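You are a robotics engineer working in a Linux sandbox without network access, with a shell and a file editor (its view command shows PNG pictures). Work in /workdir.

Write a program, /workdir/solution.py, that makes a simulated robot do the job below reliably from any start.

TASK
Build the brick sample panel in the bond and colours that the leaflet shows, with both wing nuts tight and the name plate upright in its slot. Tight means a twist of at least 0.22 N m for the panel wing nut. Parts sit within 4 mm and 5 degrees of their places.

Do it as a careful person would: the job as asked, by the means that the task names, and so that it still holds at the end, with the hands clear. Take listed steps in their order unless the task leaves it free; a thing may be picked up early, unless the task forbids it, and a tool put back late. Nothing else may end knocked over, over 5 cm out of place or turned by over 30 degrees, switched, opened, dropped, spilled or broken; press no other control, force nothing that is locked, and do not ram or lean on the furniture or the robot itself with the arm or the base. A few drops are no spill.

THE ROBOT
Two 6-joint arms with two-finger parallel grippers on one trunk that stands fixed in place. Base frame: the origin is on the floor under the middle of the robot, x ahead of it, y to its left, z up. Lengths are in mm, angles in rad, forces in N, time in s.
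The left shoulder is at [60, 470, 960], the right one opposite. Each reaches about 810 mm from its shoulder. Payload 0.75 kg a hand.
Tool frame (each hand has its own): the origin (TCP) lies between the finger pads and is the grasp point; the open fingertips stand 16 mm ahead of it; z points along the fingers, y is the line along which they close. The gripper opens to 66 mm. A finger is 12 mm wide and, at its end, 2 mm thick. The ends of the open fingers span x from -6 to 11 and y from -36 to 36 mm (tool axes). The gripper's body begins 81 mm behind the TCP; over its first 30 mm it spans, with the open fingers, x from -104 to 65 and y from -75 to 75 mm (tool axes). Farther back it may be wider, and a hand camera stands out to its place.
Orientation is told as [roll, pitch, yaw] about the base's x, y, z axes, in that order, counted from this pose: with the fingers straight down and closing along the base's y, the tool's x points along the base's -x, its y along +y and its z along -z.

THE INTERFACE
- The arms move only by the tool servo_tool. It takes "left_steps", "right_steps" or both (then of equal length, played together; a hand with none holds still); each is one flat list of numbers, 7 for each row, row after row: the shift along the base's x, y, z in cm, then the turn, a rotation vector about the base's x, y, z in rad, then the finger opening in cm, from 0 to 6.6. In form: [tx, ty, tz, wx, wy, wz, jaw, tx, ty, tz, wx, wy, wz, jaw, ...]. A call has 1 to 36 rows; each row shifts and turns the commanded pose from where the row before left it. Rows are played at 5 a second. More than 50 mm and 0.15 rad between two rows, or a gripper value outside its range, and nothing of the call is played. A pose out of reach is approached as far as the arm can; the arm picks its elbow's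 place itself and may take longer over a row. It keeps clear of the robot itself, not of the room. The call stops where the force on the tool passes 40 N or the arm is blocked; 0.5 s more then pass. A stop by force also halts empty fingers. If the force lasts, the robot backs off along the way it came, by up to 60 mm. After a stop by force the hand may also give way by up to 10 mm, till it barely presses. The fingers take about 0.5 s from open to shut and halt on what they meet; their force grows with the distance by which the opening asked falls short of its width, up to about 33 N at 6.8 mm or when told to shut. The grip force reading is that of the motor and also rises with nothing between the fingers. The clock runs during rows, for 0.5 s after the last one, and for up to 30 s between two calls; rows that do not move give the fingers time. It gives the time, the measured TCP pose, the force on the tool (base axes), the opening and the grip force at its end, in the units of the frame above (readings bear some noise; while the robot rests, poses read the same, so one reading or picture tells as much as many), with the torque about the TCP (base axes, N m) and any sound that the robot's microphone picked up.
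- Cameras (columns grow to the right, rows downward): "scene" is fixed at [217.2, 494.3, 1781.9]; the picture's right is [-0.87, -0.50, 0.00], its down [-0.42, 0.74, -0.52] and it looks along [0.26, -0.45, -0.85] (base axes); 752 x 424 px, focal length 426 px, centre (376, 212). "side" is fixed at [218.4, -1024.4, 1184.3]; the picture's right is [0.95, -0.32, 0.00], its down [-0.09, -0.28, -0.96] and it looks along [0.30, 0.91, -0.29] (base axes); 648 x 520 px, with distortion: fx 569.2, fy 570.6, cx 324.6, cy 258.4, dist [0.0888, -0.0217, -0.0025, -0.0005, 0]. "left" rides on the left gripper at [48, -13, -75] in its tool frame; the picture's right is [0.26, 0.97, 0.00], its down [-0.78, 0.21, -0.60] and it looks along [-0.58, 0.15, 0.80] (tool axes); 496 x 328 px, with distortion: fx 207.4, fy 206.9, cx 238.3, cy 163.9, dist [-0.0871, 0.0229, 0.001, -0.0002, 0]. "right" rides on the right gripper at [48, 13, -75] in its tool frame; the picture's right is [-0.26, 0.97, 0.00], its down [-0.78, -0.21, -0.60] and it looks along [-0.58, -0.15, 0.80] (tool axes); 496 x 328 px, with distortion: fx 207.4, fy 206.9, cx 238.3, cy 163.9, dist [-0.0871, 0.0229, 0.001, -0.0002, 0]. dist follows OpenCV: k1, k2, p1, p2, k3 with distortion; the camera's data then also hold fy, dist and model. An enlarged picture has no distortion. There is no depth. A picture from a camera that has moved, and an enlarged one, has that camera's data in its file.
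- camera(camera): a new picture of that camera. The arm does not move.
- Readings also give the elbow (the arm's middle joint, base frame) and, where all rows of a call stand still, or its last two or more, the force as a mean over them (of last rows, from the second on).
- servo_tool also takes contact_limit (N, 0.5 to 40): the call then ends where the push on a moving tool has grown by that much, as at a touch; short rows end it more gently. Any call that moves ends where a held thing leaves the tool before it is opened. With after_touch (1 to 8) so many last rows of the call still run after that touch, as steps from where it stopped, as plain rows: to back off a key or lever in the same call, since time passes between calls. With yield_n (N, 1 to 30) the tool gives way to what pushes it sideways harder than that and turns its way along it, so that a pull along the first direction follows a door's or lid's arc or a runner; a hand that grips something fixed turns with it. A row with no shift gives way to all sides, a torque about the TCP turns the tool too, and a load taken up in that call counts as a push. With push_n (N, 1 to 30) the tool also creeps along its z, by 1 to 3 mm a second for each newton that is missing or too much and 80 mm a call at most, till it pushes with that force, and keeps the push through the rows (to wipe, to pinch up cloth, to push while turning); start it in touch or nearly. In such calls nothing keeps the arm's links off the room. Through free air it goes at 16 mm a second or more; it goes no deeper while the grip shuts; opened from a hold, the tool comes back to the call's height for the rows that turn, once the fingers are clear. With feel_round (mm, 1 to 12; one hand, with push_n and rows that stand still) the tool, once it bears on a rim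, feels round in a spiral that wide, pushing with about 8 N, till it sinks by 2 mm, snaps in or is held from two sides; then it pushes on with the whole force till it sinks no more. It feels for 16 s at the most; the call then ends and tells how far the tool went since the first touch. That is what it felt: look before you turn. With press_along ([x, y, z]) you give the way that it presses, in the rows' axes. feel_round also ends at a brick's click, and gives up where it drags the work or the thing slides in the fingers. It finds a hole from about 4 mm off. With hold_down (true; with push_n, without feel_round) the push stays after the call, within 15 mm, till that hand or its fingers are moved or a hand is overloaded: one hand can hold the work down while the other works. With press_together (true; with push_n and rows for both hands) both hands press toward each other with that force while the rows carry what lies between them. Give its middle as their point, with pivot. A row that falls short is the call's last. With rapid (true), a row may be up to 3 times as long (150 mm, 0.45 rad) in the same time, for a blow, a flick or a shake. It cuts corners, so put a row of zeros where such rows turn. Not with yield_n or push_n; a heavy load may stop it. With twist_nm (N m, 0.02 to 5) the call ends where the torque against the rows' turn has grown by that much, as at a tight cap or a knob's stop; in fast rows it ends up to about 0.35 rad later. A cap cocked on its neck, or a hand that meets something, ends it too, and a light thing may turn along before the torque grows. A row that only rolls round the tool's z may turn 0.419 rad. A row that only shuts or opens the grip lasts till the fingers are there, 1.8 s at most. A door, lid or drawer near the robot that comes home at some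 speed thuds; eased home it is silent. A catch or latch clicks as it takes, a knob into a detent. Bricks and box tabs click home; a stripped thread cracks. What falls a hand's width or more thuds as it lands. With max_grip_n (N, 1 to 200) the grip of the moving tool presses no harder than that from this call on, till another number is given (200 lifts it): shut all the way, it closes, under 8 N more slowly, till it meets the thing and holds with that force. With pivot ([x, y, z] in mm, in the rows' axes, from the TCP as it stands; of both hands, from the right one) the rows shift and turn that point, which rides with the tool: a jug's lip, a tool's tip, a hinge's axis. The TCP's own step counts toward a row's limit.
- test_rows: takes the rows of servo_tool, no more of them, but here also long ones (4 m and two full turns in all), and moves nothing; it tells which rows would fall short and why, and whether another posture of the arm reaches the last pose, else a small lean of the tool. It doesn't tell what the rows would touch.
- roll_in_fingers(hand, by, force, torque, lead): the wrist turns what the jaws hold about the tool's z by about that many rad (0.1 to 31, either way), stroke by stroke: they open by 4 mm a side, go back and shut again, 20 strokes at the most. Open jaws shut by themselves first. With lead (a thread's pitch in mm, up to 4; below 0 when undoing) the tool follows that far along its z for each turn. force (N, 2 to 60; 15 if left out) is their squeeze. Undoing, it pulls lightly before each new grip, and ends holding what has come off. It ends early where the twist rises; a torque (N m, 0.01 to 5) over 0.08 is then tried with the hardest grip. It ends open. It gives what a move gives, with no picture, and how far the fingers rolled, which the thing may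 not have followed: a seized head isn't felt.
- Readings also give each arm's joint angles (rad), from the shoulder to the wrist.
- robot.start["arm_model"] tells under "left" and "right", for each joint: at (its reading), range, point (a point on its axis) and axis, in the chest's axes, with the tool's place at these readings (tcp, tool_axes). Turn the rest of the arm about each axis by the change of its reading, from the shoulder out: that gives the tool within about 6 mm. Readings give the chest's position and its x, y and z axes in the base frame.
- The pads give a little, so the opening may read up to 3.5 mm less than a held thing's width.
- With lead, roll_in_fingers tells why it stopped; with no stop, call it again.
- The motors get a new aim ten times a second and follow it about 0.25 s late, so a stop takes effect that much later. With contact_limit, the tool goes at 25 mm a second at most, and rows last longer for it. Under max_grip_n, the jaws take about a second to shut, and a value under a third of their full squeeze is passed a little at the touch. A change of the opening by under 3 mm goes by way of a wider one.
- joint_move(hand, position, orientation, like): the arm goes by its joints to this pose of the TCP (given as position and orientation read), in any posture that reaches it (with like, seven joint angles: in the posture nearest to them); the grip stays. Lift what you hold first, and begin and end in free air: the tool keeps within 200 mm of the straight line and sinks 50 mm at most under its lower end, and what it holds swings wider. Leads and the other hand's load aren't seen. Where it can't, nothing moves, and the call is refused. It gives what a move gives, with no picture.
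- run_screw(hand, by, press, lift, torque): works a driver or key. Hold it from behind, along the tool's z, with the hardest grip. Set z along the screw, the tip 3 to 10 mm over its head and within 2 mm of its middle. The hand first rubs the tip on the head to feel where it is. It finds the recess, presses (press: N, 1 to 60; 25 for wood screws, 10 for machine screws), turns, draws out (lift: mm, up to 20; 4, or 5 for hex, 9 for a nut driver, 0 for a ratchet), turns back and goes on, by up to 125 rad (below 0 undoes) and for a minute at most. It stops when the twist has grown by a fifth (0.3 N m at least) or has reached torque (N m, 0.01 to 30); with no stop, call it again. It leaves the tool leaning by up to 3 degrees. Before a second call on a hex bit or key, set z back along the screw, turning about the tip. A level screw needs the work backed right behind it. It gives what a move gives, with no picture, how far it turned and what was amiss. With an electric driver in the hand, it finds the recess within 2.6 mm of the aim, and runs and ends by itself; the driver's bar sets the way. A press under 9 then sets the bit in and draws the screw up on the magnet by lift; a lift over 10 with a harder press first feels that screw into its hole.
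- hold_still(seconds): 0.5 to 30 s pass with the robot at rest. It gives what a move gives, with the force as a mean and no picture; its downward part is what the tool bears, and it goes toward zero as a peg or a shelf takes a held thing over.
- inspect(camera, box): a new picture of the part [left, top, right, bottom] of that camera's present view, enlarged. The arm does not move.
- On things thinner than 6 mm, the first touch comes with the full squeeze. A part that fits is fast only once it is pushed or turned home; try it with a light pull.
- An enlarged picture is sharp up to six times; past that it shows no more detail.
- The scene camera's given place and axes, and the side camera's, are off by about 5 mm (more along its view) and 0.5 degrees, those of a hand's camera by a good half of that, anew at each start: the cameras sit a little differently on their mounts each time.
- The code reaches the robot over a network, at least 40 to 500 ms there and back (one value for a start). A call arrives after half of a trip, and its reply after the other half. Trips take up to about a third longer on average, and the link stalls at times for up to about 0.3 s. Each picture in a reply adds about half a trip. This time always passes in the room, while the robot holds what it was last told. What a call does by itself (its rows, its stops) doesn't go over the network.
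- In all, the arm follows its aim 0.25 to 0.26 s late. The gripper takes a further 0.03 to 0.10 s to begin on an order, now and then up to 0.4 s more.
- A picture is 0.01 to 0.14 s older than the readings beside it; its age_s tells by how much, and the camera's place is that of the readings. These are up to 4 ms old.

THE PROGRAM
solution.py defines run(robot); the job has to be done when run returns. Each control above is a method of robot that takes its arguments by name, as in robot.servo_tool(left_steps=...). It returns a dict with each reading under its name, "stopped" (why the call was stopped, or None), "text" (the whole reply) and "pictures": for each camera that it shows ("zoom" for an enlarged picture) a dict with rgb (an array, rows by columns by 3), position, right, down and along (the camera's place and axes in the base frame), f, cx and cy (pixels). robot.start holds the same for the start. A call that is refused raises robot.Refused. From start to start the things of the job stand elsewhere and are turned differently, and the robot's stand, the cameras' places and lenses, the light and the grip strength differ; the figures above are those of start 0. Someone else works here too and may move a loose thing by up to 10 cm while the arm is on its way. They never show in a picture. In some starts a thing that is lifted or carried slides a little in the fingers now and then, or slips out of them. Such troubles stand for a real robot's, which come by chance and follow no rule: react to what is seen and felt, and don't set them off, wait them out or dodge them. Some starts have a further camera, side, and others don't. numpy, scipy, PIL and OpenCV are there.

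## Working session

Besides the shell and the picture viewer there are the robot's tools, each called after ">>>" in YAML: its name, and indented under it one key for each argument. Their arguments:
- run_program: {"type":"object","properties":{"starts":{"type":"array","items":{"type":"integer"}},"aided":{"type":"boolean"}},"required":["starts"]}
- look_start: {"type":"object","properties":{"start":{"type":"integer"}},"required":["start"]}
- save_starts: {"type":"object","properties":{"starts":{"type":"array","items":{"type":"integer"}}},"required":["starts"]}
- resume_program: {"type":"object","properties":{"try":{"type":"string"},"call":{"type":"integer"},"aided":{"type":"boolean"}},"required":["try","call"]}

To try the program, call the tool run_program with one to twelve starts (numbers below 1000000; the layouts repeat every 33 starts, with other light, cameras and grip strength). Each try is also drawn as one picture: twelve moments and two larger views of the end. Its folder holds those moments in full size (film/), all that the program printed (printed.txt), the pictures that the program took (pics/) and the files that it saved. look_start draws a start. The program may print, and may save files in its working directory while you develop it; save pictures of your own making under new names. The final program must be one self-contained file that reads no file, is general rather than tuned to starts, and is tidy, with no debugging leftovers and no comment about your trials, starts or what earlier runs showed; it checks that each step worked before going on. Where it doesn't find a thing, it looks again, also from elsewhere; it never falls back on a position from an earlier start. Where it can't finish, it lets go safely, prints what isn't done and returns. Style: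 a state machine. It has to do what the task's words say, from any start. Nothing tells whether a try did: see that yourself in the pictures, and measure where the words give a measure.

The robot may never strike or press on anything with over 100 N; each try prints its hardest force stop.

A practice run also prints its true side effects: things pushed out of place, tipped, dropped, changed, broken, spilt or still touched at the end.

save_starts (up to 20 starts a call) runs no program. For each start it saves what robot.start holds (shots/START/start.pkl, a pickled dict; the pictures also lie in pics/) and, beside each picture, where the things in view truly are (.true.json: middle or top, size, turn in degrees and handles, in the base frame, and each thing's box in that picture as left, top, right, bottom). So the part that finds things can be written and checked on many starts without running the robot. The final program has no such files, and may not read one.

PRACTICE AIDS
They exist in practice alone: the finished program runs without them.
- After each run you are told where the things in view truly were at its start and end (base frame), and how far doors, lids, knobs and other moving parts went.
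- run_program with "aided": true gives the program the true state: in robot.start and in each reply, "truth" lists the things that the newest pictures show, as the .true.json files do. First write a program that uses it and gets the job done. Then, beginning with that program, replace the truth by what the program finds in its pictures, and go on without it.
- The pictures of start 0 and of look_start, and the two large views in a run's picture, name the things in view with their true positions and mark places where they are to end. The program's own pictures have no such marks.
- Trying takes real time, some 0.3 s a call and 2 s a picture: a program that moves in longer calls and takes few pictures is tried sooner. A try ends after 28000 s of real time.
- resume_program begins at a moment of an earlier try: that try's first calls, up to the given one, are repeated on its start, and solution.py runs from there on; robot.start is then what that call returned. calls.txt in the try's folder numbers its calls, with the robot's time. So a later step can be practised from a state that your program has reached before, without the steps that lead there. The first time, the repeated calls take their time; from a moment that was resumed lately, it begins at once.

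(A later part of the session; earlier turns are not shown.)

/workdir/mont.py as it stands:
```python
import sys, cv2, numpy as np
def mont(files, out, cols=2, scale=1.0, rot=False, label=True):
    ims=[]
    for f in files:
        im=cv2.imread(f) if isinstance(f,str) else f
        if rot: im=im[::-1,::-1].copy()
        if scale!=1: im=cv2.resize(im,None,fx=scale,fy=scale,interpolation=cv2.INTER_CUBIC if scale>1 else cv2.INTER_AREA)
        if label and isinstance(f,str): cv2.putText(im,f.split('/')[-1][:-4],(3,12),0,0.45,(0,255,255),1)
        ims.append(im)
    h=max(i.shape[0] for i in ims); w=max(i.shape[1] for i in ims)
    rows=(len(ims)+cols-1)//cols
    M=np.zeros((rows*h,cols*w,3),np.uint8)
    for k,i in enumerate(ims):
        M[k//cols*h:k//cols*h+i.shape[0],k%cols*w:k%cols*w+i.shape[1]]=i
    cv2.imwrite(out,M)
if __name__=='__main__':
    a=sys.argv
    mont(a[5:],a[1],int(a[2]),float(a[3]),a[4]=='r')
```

```bash
cd /workdir; ./ov 051 | cut -c1-220 | head -220
```

```text
36:#16 81s missing {}
38:#16 81s STATE fetch the full brown slip 1 of course 1
41:#16 81s pick full brown left [462.7 347.3 740.0] z [0.0 -0.2 -1.0] skew 0.0
59:#34 113s landed [-10.3 -9.2 -103.3 99.7 1.0 0.5] 0 4 11
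64:#39 119s rel [0.2 -0.9 0.7] [0.0 -1.1 0.1] 0.72
65:#39 119s MARK  real 157s
67:#39 119s STATE fetch the full brown slip 2 of course 1
70:#39 119s pick full brown right [468.0 -392.1 740.0] z [0.0 0.2 -1.0] skew 0.0
90:#63 161s landed [-8.6 -8.7 -101.2 101.8 -1.7 0.1] 0 4 11
91:#64 162s landed [-9.6 -11.3 -100.9 102.1 -1.3 0.4] 0 4 12.2
96:#69 168s rel [-0.1 0.2 0.5] [0.1 -0.5 0.0] 0.69
97:#69 168s MARK  real 208s
99:#69 168s STATE review the rail on course 1
101:#70 168s review 0.74 0.71
103:#70 168s STATE fetch the rail on course 1
104:#70 168s pick rail left [352.6 -19.5 740.0] z [0.0 -0.5 -0.9] skew 0.0
141:#116 241s rel [1.0 -0.2 0.2] [0.1 -0.7 0.0] 0.54
142:#116 241s MARK  real 294s
144:#116 241s STATE fetch the half red slip 1 of course 2
147:#116 241s pick half red left [532.6 284.3 740.0] z [0.0 0.0 -1.0] skew 0.0
165:#140 282s landed [-10.6 -10.7 -50.8 50.7 -0.4 -0.8] 0 4 11
170:#145 288s rel [-0.1 0.1 0.5] [-0.0 -1.0 0.2] 0.69
171:#145 288s MARK  real 339s
173:#145 288s STATE fetch the full buff slip 2 of course 2
176:#145 288s pick full buff right [366.1 -407.4 740.0] z [0.0 0.6 -0.8] skew 0.0
194:#165 330s landed [-8.6 -8.0 -100.7 102.3 -3.4 -2.7] 0 4 11
195:#166 331s landed [-9.7 -9.9 -101.8 101.2 -3.9 -3.4] 0 4 12.2
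200:#171 337s rel [0.5 -0.5 0.2] [0.2 -0.0 0.2] 0.55
201:#171 337s MARK  real 394s
203:#171 337s STATE fetch the half red slip 3 of course 2
207:#171 337s pick half red left [694.2 269.7 739.8] z [0.2 -0.7 -0.7] skew 9.87
225:#193 389s pick half red right [373.2 -1.3 740.0] z [0.0 0.0 -1.0] skew 0.0
245:#214 421s landed [-9.2 -9.9 -50.9 50.6 -2.3 -1.9] 0 4 11
250:#219 427s rel [-0.0 1.6 -0.3] [-0.0 1.3 0.2] 0.64
251:#219 427s MARK  real 498s
253:#219 427s STATE review the rail on course 2
255:#220 427s review 0.73 0.56 None
257:#220 427s STATE fetch the rail on course 2
258:#220 427s pick rail left [413.4 -7.2 739.9] z [0.0 -0.5 -0.9] skew 0.0
308:#287 521s rel [-0.2 -0.2 0.9] [0.0 -1.7 -0.0] 0.52
309:#287 521s MARK  real 627s
311:#287 521s STATE fetch the full brown slip 1 of course 3
314:#287 521s pick full brown left [369.4 373.2 740.0] z [0.0 -0.5 -0.9] skew 0.0
332:#305 557s landed [-9.4 -9.1 -102.6 100.4 2.0 0.2] 0 4 11
337:#310 563s rel [1.1 -0.0 0.2] [0.0 -0.7 0.2] 0.73
338:#310 563s MARK  real 684s
340:#310 563s STATE fetch the full brown slip 2 of course 3
343:#310 563s pick full brown right [411.0 -369.0 739.9] z [0.0 0.3 -0.9] skew 0.0
363:#331 601s landed [-9.0 -10.3 -100.9 102.1 -0.2 1.8] 0 4 11
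364:#332 602s landed [-9.9 -11.0 -101.1 101.9 0.0 1.2] 0 4 12.2
369:#337 608s rel [0.8 -0.1 -0.1] [0.0 -0.4 -0.1] 0.71
370:#337 608s MARK  real 743s
372:#337 608s STATE review the rail on course 3
374:#338 608s review 0.74 0.73
376:#338 608s STATE fetch the rail on course 3
377:#338 608s pick rail left [470.5 -3.5 739.6] z [0.0 -0.5 -0.9] skew 0.0
414:#389 687s rel [0.4 -0.9 0.5] [0.0 -0.8 -0.0] 0.61
415:#389 687s MARK  real 833s
417:#389 687s STATE fetch the half buff slip 1 of course 4
420:#389 687s pick half buff right [529.3 -312.8 740.1] z [0.0 0.0 -1.0] skew 0.0
433:#412 727s pick half buff left [402.2 -1.0 740.0] z [0.0 -0.6 -0.8] skew 0.0
451:#433 762s landed [-5.9 -4.7 -51.6 49.9 2.9 2.1] 0 4 11
452:#434 764s landed [-5.8 -4.0 -51.0 50.5 2.8 1.9] 0 6 11.8
453:#435 766s landed [-5.5 -3.1 -50.6 50.9 2.1 1.5] 0 8 12.6
454:#436 767s landed [-4.9 -2.2 -51.0 50.4 3.1 1.9] 0 10 13.4
455:#437 769s landed [-5.1 -1.5 -51.4 50.0 4.1 2.8] 0 12 14.2
456:#438 771s landed [-4.9 -1.1 -51.9 49.5 4.3 2.7] 0 14 15.0
457:#439 774s landed [-4.5 -0.8 -51.9 49.5 3.7 1.9] 0 16 15.8
458:#439 774s TROUBLE                ~~~~~^^
468:lib.Trouble: the half buff slip does not go into the channel
471:#440 774s STATE recover the half buff slip 1 of course 4
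483:#450 788s landed [-5.3 -4.3 -51.4 50.1 0.8 -0.7] 0 4 11
484:#451 789s landed [-5.0 -4.0 -50.8 50.7 0.7 -0.6] 0 4 12.2
485:#452 791s TEXT ['stopped in row 4 (left hand): the force on the tool passed its limit at 40 N (the readings are from after the stop); the commanded pose is now the measured one']
486:#454 793s landed [-3.4 -1.5 -50.7 50.8 0.7 -0.6] 0 4 13.4
487:#455 795s TEXT ['stopped in row 4 (left hand): the force on the tool passed its limit at 40 N (the readings are from after the stop); the commanded pose is now the measured one']
488:#457 797s landed [-2.9 0.1 -51.0 50.5 1.2 -0.2] 0 4 14.6
489:#458 799s TEXT ['stopped in row 4 (left hand): the force on the tool passed its limit at 42 N (the readings are from after the stop); the commanded pose is now the measured one']
490:#460 802s landed [-3.0 0.7 -50.8 50.6 0.2 -0.9] 0 4 15.8
491:#461 803s TEXT ['stopped in row 4 (left hand): the force on the tool passed its limit at 46 N (the readings are from after the stop); the commanded pose is now the measured one']
492:#463 805s landed [-2.4 2.2 -49.7 51.7 0.2 -0.2] 0 4 17.0
493:#464 807s TEXT ['stopped in row 5 (left hand): the force on the tool passed its limit at 41 N (the readings are from after the stop); the commanded pose is now the measured one']
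494:#466 809s landed [-2.3 2.9 -49.6 51.8 0.7 0.3] 0 4 18.2
495:#466 809s TROUBLE                ~~~~~^^
505:lib.Trouble: the half buff slip does not go into the channel
508:#467 809s STATE recover the half buff slip 1 of course 4
520:#476 823s landed [-10.4 -10.5 -49.7 51.8 1.6 1.2] 0 4 11
525:#481 829s rel [1.1 0.1 0.8] [-0.0 -1.0 0.0] 0.56
526:#481 829s MARK  real 979s
528:#481 829s STATE fetch the full red slip 2 of course 4
531:#481 829s pick full red left [415.4 347.7 740.0] z [0.0 -0.6 -0.8] skew 0.0
549:#500 864s landed [-10.2 -9.2 -102.1 100.9 0.1 -1.5] 0 4 11
554:#505 870s rel [1.7 0.3 0.9] [-0.1 -1.2 0.0] 0.75
555:#505 870s MARK  real 1024s
557:#505 870s STATE fetch the half buff slip 3 of course 4
560:#505 870s pick half buff right [599.3 -325.2 739.6] z [0.0 0.6 -0.8] skew 0.0
580:#527 910s landed [-9.9 -10.2 -49.8 51.7 -0.5 -0.5] 0 4 11
585:#532 916s rel [1.7 0.0 0.4] [-0.1 -0.6 -0.0] 0.57
586:#532 916s MARK  real 1070s
588:#532 916s STATE review the rail on course 4
590:#533 916s review 0.56 0.76 0.44
592:#533 916s STATE fetch the rail on course 4
596:#536 924s pick DRAW left 45 35.0
598:#540 928s RELOCATED 1 [62.4 71.3 67.8 55.6 -15.9 -10.3 6.7 7.9 13.3 10.0]
603:#540 928s pick rail left [505.4 -14.6 740.4] z [0.0 -0.5 -0.9] skew 0.0
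641:#591 1005s TROUBLE 0_job.py", line 17, in run
653:lib.Trouble: a hole of the rail does not go on its rod
656:#592 1005s STATE recover the rail on course 4
677:#617 1034s TROUBLE 0_job.py", line 17, in run
689:lib.Trouble: a hole of the rail does not go on its rod
692:#618 1034s STATE recover the rail on course 4
712:#641 1063s rel [0.5 -0.4 0.7] [-0.0 -0.4 0.0] 0.68
713:#641 1063s MARK  real 1270s
715:#641 1063s STATE fetch the name plate
716:#641 1063s pick plate left [640.8 329.6 745.1] z [0.0 -0.5 -0.9] skew 0.0
777:#709 1162s rel [0.1 -1.0 0.8] [0.1 -0.8 0.1] 0.62
778:#709 1162s MARK  real 1399s
780:#709 1162s STATE fetch the right wing nut
781:#709 1162s pick nut right [616.7 -462.8 739.9] z [0.5 0.0 -0.9] skew 0.0
871:#800 1464s TEXT ['stopped in row 13 (right hand): the torque grew by the amount asked; the commanded pose is now the measured one']
880:#810 1482s RELOCATED 1 [-0.7 1.1 -1.9 -1.6 -2.1 -1.9 -1.8 -2.6 -2.5 -2.6 -0.8 -0.7]
886:#813 1491s MARK  real 1703s
888:#813 1491s STATE fetch the left wing nut
889:#813 1491s pick nut left [656.3 428.8 739.8] z [0.5 0.0 -0.9] skew 0.0
912:#848 1545s RELOCATED 11 [-0.6 -1.0 -0.1 -0.9 -1.8 -1.5 -1.7 -1.7 -1.7 -1.3 -1.3 1.0]
973:#901 1774s RELOCATED 2 [-2.0 -1.4 4.0 -1.8 -2.4 -3.1 -2.3 -2.3 -2.0 -2.2 -3.0 -2.3]
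982:#908 1788s RELOCATED 1 [-1.2 4.0 -1.4 -2.5 -2.4 -2.3 -2.4 -1.8 -2.3 -2.3 -2.2 -2.1]
988:#911 1795s MARK  real 2149s
990:#911 1795s STATE finish []
```

```bash
cd /workdir; cat rr.py; cat ov; python3 rr.py 051 230 262 0.1
```

```text
from dev import *
import sys
rec=pickle.load(open(rundir(sys.argv[1])+'/rec.pkl','rb')); lo,hi=int(sys.argv[2]),int(sys.argv[3])
for i,r in enumerate(rec):
    if lo<=i<hi and r['load']>float(sys.argv[4]):
        s=SIDE[r['h']]; T=chain(s,r['q'])[0]; G=chain(s,r['goal'])[0]
        print(i,r['h'][0],'T' if r['touch'] else '-',r['n'],f1(T[:3,3],0),'q',f1(r['q'],2),'asked',f1((r['goal']-r['start'])*1000,0),'short',f1((r['goal']-r['q'])*1000,0),'aim-q',f1((r['aim']-r['q'])*1000,0),'miss',f1(T[:3,3]-G[:3,3]),'F',f1(r['F'],0),f"sh {gravity(s,r['q'],r['load'])[1]:.1f}")
#!/bin/bash
# overview of a run's log
d=$(ls -d /workdir/runs/${1:-*}* | tail -1)
grep -nE "MARK|STATE (rec|mend|give|fetch|fin)|TROUBLE|Trouble:|rel |pick|TEXT|missing|landed|RESYNC|RELOC|review " $d/log.txt | cut -c1-${2:-190}
230 l - 8 [599 160 1068] q [0.36 0.50 1.08 0.67 0.94 1.50] asked [-383 -106 -436 -235 250 -197] short [6 1 -7 -6 6 9] aim-q [-0 -47 -20 2 4 -1] miss [1.7 2.8 -1.1] F [2 0 -5] sh 9.4
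231 l - 3 [609 156 1066] q [0.34 0.74 0.60 0.64 1.33 1.76] asked [-25 247 -476 -30 394 269] short [0 -1 -7 -2 7 5] aim-q [-4 -15 -21 4 8 4] miss [0.9 -0.2 -2.6] F [-8 2 -5] sh 10.3
232 l - 1 [608 157 1073] q [0.33 0.74 0.58 0.64 1.34 1.77] asked [0 -1 -7 -2 7 5] short [2 -1 16 1 -11 -6] aim-q [-1 -53 -1 6 -8 -5] miss [0.1 1.4 4.2] F [3 -1 -4] sh 10.3
233 l T 5 [611 154 1011] q [0.33 0.77 0.73 0.69 1.25 1.70] asked [-5 24 153 41 -95 -72] short [-2 -3 -1 -7 1 5] aim-q [-5 -17 3 10 -5 -2] miss [-0.9 -2.0 -1.4] F [-0 -0 -0] sh 10.5
234 l T 8 [613 160 1005] q [0.32 0.75 0.80 0.70 1.21 1.64] asked [-12 -28 90 12 -37 -34] short [-1 -7 27 -4 3 17] aim-q [-0 -60 32 13 -2 10] miss [4.1 -2.2 6.3] F [22 -9 0] sh 10.4
235 l T 3 [613 160 1004] q [0.32 0.74 0.81 0.71 1.20 1.62] asked [-0 -11 41 -2 -5 12] short [1 -3 24 -6 7 31] aim-q [0 -56 29 0 2 29] miss [4.7 -1.5 8.1] F [24 -10 2] sh 10.4
236 l T 3 [613 161 1004] q [0.32 0.73 0.84 0.71 1.18 1.60] asked [1 -7 38 -4 -1 25] short [0 5 13 -5 20 48] aim-q [1 -48 18 2 21 46] miss [5.3 -1.2 9.5] F [27 -12 -0] sh 10.3
237 l T 4 [613 161 1004] q [0.32 0.72 0.85 0.72 1.16 1.58] asked [1 1 26 -2 12 42] short [2 8 11 -11 26 59] aim-q [0 -36 16 -4 27 57] miss [6.3 -1.2 12.1] F [31 -14 6] sh 10.3
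238 l T 4 [613 160 1005] q [0.32 0.72 0.85 0.72 1.16 1.57] asked [2 5 24 -9 18 53] short [2 5 26 -11 17 64] aim-q [1 -10 31 -5 18 63] miss [7.0 -1.5 15.0] F [18 -8 10] sh 10.3
239 l T 5 [613 160 1005] q [0.32 0.72 0.87 0.73 1.15 1.56] asked [3 1 39 -9 9 58] short [3 8 23 -16 23 72] aim-q [2 -6 28 -10 25 71] miss [7.7 -1.7 17.0] F [22 -10 10] sh 10.3
240 l T 6 [613 160 1005] q [0.32 0.71 0.88 0.73 1.14 1.55] asked [3 5 36 -13 15 67] short [3 9 25 -16 25 75] aim-q [3 -5 29 -10 27 73] miss [8.5 -1.6 18.2] F [23 -9 15] sh 10.3
241 l - 4 [608 156 1073] q [0.34 0.76 0.56 0.64 1.36 1.79] asked [16 46 -323 -91 220 232] short [-1 1 2 3 -0 -3] aim-q [-5 -13 -11 8 -0 -5] miss [-0.1 -0.2 1.2] F [-10 3 -5] sh 10.3
242 l - 1 [609 157 1068] q [0.34 0.75 0.58 0.63 1.34 1.77] asked [2 -14 37 -3 -24 -20] short [2 -4 4 -0 -1 3] aim-q [2 -57 10 6 -8 -5] miss [1.3 0.9 -1.0] F [12 -5 1] sh 10.3
243 l - 1 [608 155 1068] q [0.34 0.75 0.59 0.63 1.34 1.77] asked [2 -4 4 -0 -1 3] short [-2 -2 1 2 -1 -3] aim-q [-1 -56 8 11 -6 -5] miss [-0.2 -0.9 -1.1] F [12 -4 -1] sh 10.3
244 l T 4 [612 154 1011] q [0.33 0.77 0.73 0.68 1.25 1.71] asked [-9 22 141 42 -87 -69] short [-2 -2 -1 -5 0 -4] aim-q [-7 -17 6 12 -6 -12] miss [-1.0 -2.0 -1.2] F [1 0 -1] sh 10.5
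245 l T 8 [613 160 1003] q [0.32 0.74 0.81 0.71 1.19 1.63] asked [-12 -30 94 19 -39 -46] short [2 -4 9 -14 17 29] aim-q [2 -58 17 3 12 21] miss [4.6 -1.6 3.9] F [28 -11 -0] sh 10.4
246 l T 2 [613 160 1003] q [0.32 0.74 0.82 0.71 1.19 1.63] asked [3 -10 20 -13 13 26] short [3 -7 15 -11 17 30] aim-q [3 -61 23 -4 18 28] miss [5.9 -1.1 3.9] F [29 -12 -2] sh 10.4
247 l T 3 [614 161 1003] q [0.32 0.73 0.84 0.71 1.17 1.60] asked [3 -13 27 -10 12 28] short [3 -4 7 -14 34 57] aim-q [-1 -35 -2 12 -2 -0] miss [8.0 -0.8 3.7] F [7 -2 -4] sh 10.3
248 l T 3 [615 161 1003] q [0.32 0.72 0.86 0.72 1.15 1.57] asked [4 -10 17 -13 30 54] short [4 -1 -2 -20 48 84] aim-q [-1 -33 -4 8 1 2] miss [9.4 -0.9 4.0] F [7 -2 -1] sh 10.3
249 l T 3 [614 161 1002] q [0.32 0.72 0.87 0.72 1.14 1.55] asked [5 -7 9 -19 44 82] short [4 -2 -3 -19 54 99] aim-q [-2 -35 -2 12 -3 -4] miss [10.3 -0.9 3.2] F [6 -3 -4] sh 10.3
250 l T 3 [615 161 1003] q [0.32 0.71 0.88 0.72 1.13 1.53] asked [5 -8 8 -19 50 96] short [5 -1 -4 -17 61 117] aim-q [-2 -34 -2 12 -3 -4] miss [11.7 -0.0 3.4] F [3 -2 -4] sh 10.3
251 l T 4 [615 162 1003] q [0.32 0.71 0.89 0.72 1.12 1.52] asked [5 -6 6 -16 57 115] short [5 -1 -3 -18 65 128] aim-q [-0 -34 -2 12 -3 -3] miss [12.9 0.2 3.8] F [2 -1 -4] sh 10.2
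252 l - 4 [608 157 1071] q [0.33 0.75 0.56 0.64 1.35 1.77] asked [17 51 -337 -85 238 265] short [3 4 -10 -3 6 8] aim-q [-1 -11 -22 4 6 5] miss [0.7 1.2 -0.8] F [-8 4 -5] sh 10.3
253 l - 4 [598 156 1063] q [0.37 0.50 1.08 0.67 0.93 1.50] asked [34 -259 527 34 -432 -281] short [-1 -6 9 3 -8 -7] aim-q [-1 -55 14 17 -15 -13] miss [-0.2 -1.2 -0.8] F [9 -3 -1] sh 9.5
254 l T 4 [600 157 1001] q [0.37 0.53 1.24 0.78 0.78 1.35] asked [-1 19 160 99 -148 -150] short [-0 -10 1 -6 -2 5] aim-q [0 -24 9 8 -10 -3] miss [0.1 -1.0 -5.6] F [2 0 0] sh 9.5
255 l T 8 [595 162 1001] q [0.36 0.50 1.30 0.81 0.75 1.29] asked [-6 -26 64 34 -31 -55] short [-2 7 1 1 3 -2] aim-q [-2 -44 9 15 -5 -10] miss [-0.0 -0.7 5.2] F [12 -6 -2] sh 9.3
```

```bash
cd /workdir; sed -n 430,525p runs/051_start21/log.txt | cut -c1-230 | grep -v '^ '; cat show.py
```

```text
#405 715s to put half buff est [399.4 4.7 791.9] yaw 0.0 tilt 1.0
#411 723s look 143 right q0.54 n196 x1.6 hand[0.4 -0.1 -0.0][0.1 0.0 -0.0]
#411 723s put half buff est [402.2 -1.0 768.5] yaw -0.0 tilt 0.0
#412 727s pick half buff left [402.2 -1.0 740.0] z [0.0 -0.6 -0.8] skew 0.0
#414 732s look 144 left q0.51 n140 x1.1 hand[1.0 0.3 -0.0][0.0 -0.2 0.2]
#414 732s located half buff [3.9]
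#414 732s confirm 0.39 buff
#414 732s seen half buff est [402.2 -1.6 768.5] yaw -0.3 tilt 0.0
#416 734s look 145 left q0.46 n118 x1.3 hand[0.6 0.3 -0.4][0.0 -0.1 0.1]
#419 739s miss [-2.1 -1.7 0.2]
#420 740s shut left [402.2 11.6 792.8] q [0.75 0.74 1.53 1.08 0.60 1.48] F [2.1 -2.8 0.1] M [-0.10 -0.02 0.09] gap 19.6 21.8
#421 742s STATE fit the half buff slip 1 of course 4
#421 742s lean [30.0 30.0 8.0]
#426 751s look 146 right q0.57 n453 x2.7 hand[1.5 -0.4 -0.1][0.1 0.0 -0.4] half buff[-0.3 0.3 0.1][-0.1 0.3 -0.3] m0.44
#427 751s look 147 left q0.43 n319 x1.7 hand[1.1 0.9 -0.3][0.1 -0.1 0.2] half buff[1.2 1.1 -0.3][0.1 -0.2 0.3] m0.20
#427 751s hover half buff est [611.8 147.5 1043.4] yaw 0.4 tilt 30.2
#427 751s lean [12.0 16.0 0.0]
#431 758s look 148 right q0.57 n442 x2.3 hand[-0.4 0.2 1.0][0.1 -0.0 0.0] half buff[0.9 0.3 0.5][-0.0 -0.4 0.1] m0.53
#432 758s look 149 left q0.42 n163 x1.2 hand[-0.4 -0.1 0.1][0.1 -0.0 -0.2] half buff[-0.3 -0.1 0.2][0.1 0.0 -0.0] m0.35
#432 758s low half buff est [618.0 141.6 981.4] yaw -0.0 tilt 12.8
#432 758s edge [-7.8 -7.0 -57.5 44.0 8.8 8.4]
#433 762s landed [-5.9 -4.7 -51.6 49.9 2.9 2.1] 0 4 11
#434 764s landed [-5.8 -4.0 -51.0 50.5 2.8 1.9] 0 6 11.8
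#435 766s landed [-5.5 -3.1 -50.6 50.9 2.1 1.5] 0 8 12.6
#436 767s landed [-4.9 -2.2 -51.0 50.4 3.1 1.9] 0 10 13.4
#437 769s landed [-5.1 -1.5 -51.4 50.0 4.1 2.8] 0 12 14.2
#438 771s landed [-4.9 -1.1 -51.9 49.5 4.3 2.7] 0 14 15.0
#439 774s landed [-4.5 -0.8 -51.9 49.5 3.7 1.9] 0 16 15.8
#439 774s TROUBLE                ~~~~~^^
lib.Trouble: the half buff slip does not go into the channel

#440 774s snap 150 scene trouble
#440 774s STATE recover the half buff slip 1 of course 4
#440 774s STATE choose the half buff slip 1 of course 4
#440 774s STATE fit the half buff slip 1 of course 4
#440 774s lean [12.0 16.0 0.0]
#443 778s look 151 right q0.59 n453 x2.6 hand[0.3 -0.2 -1.1][-0.1 0.0 -0.0] half buff[-0.4 -0.3 -1.2][-0.3 0.6 -0.2] m0.45
#444 778s look 152 left q0.41 n187 x1.4 hand[0.8 0.6 -0.4][0.1 -0.1 0.1] half buff[0.7 0.6 -0.1][0.0 -0.2 0.3] m0.26
#444 778s hover half buff est [617.7 144.1 1042.4] yaw 0.6 tilt 15.5
#444 778s lean [12.0 16.0 0.0]
#448 784s look 153 right q0.57 n448 x1.8 hand[-0.0 -0.0 0.0][-0.0 -0.0 -0.0] half buff[0.8 0.5 0.3][0.2 -0.4 0.1] m0.54
#449 784s look 154 left q0.41 n158 x0.5 hand[-0.0 0.0 -0.2][0.0 0.0 -0.0] half buff[-0.1 0.1 -0.0][0.0 0.0 0.0] m0.27
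#449 784s low half buff est [618.5 142.2 981.1] yaw 0.5 tilt 12.5
#449 784s edge [-7.0 -7.1 -56.7 44.8 8.3 8.3]
#450 788s landed [-5.3 -4.3 -51.4 50.1 0.8 -0.7] 0 4 11
#451 789s landed [-5.0 -4.0 -50.8 50.7 0.7 -0.6] 0 4 12.2
#452 791s TEXT ['stopped in row 4 (left hand): the force on the tool passed its limit at 40 N (the readings are from after the stop); the commanded pose is now the measured one']
#454 793s landed [-3.4 -1.5 -50.7 50.8 0.7 -0.6] 0 4 13.4
#455 795s TEXT ['stopped in row 4 (left hand): the force on the tool passed its limit at 40 N (the readings are from after the stop); the commanded pose is now the measured one']
#457 797s landed [-2.9 0.1 -51.0 50.5 1.2 -0.2] 0 4 14.6
#458 799s TEXT ['stopped in row 4 (left hand): the force on the tool passed its limit at 42 N (the readings are from after the stop); the commanded pose is now the measured one']
#460 802s landed [-3.0 0.7 -50.8 50.6 0.2 -0.9] 0 4 15.8
#461 803s TEXT ['stopped in row 4 (left hand): the force on the tool passed its limit at 46 N (the readings are from after the stop); the commanded pose is now the measured one']
#463 805s landed [-2.4 2.2 -49.7 51.7 0.2 -0.2] 0 4 17.0
#464 807s TEXT ['stopped in row 5 (left hand): the force on the tool passed its limit at 41 N (the readings are from after the stop); the commanded pose is now the measured one']
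#466 809s landed [-2.3 2.9 -49.6 51.8 0.7 0.3] 0 4 18.2
#466 809s TROUBLE                ~~~~~^^
lib.Trouble: the half buff slip does not go into the channel

#467 809s snap 155 scene trouble
#467 809s STATE recover the half buff slip 1 of course 4
#467 809s STATE choose the half buff slip 1 of course 4
#467 809s STATE fit the half buff slip 1 of course 4
#467 809s lean [12.0 16.0 0.0]
#470 813s look 156 right q0.57 n462 x0.9 hand[0.0 -0.0 0.1][0.0 -0.0 -0.0] half buff[-0.1 0.1 0.5][0.4 0.1 0.1] m0.43
#471 813s look 157 left q0.41 n196 x0.6 hand[-0.0 0.1 0.1][-0.0 0.0 0.0] half buff[-0.1 -0.1 0.0][-0.0 0.1 -0.2] m0.28
#471 813s hover half buff est [618.1 144.6 1042.6] yaw 0.2 tilt 16.0
#471 813s lean [30.0 30.0 12.0]
#474 819s look 158 right q0.55 n436 x1.9 hand[-0.3 0.3 -0.4][-0.0 0.1 0.0] half buff[0.1 0.6 -0.8][-0.1 -0.2 -0.0] m0.54
#475 819s look 159 left q0.54 n290 x2.5 hand[1.2 1.2 -0.8][-0.0 0.0 0.4] half buff[1.2 1.3 -1.1][0.2 0.1 0.4] m0.40
#475 819s low half buff est [611.2 144.3 973.8] yaw 0.6 tilt 29.5
#475 819s edge [-5.4 -5.7 -54.4 47.1 1.3 1.2]
#476 823s landed [-10.4 -10.5 -49.7 51.8 1.6 1.2] 0 4 11
#479 829s STATE check the half buff slip 1 of course 4
#480 829s look 160 right q0.56 n499 x1.8 hand[0.1 -0.0 0.2][0.0 -0.0 -0.0]
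#481 829s look 161 left q0.52 n381 x1.2 hand[-0.2 -0.1 -0.1][-0.1 0.2 0.0]
#481 829s stood half buff est [623.1 148.1 972.1] yaw 0.5 tilt 1.0
#481 829s rel [1.1 0.1 0.8] [-0.0 -1.0 0.0] 0.56
"""show.py run idx cols scale [flags: e edges, b black, g gain, f flip hand pictures] [out]"""
import sys
from dev import *
from mont import mont
a=sys.argv; fl=a[5] if len(a)>5 else ''
N=len(glob.glob(rundir(a[1])+"/shot*.pkl")); idx=range(N) if a[2]=="all" else eval(a[2]); ims=[]
for i in idx:
    c=load(a[1],i); v=c['view']; im=draw(v,c['eye'],[(shape_of(k),T) for k,T in c['scene']],float(a[4])*(1 if c['cam'] in SIDE else 496/v.size[0]),'e' in fl,min(2.5,130/v.rgb.mean()) if 'g' in fl else 1,'b' in fl)
    if c['cam'] in SIDE and c['eye'][2,1]>0.3: im=im[::-1,::-1].copy()
    cv2.putText(im,f"{i} {c['cam']} {c['tag']}",(3,14),0,0.5,(0,255,255),1); ims.append(im[:int(340*float(a[4]))] if 0 else im)
mont(ims,a[6] if len(a)>6 else 'v/a.png',int(a[3]))
```

```bash
cd /workdir; python3 show.py 051 "[148,153,158,150,155,149]" 3 1.3 e
```

```text
(no output)
```

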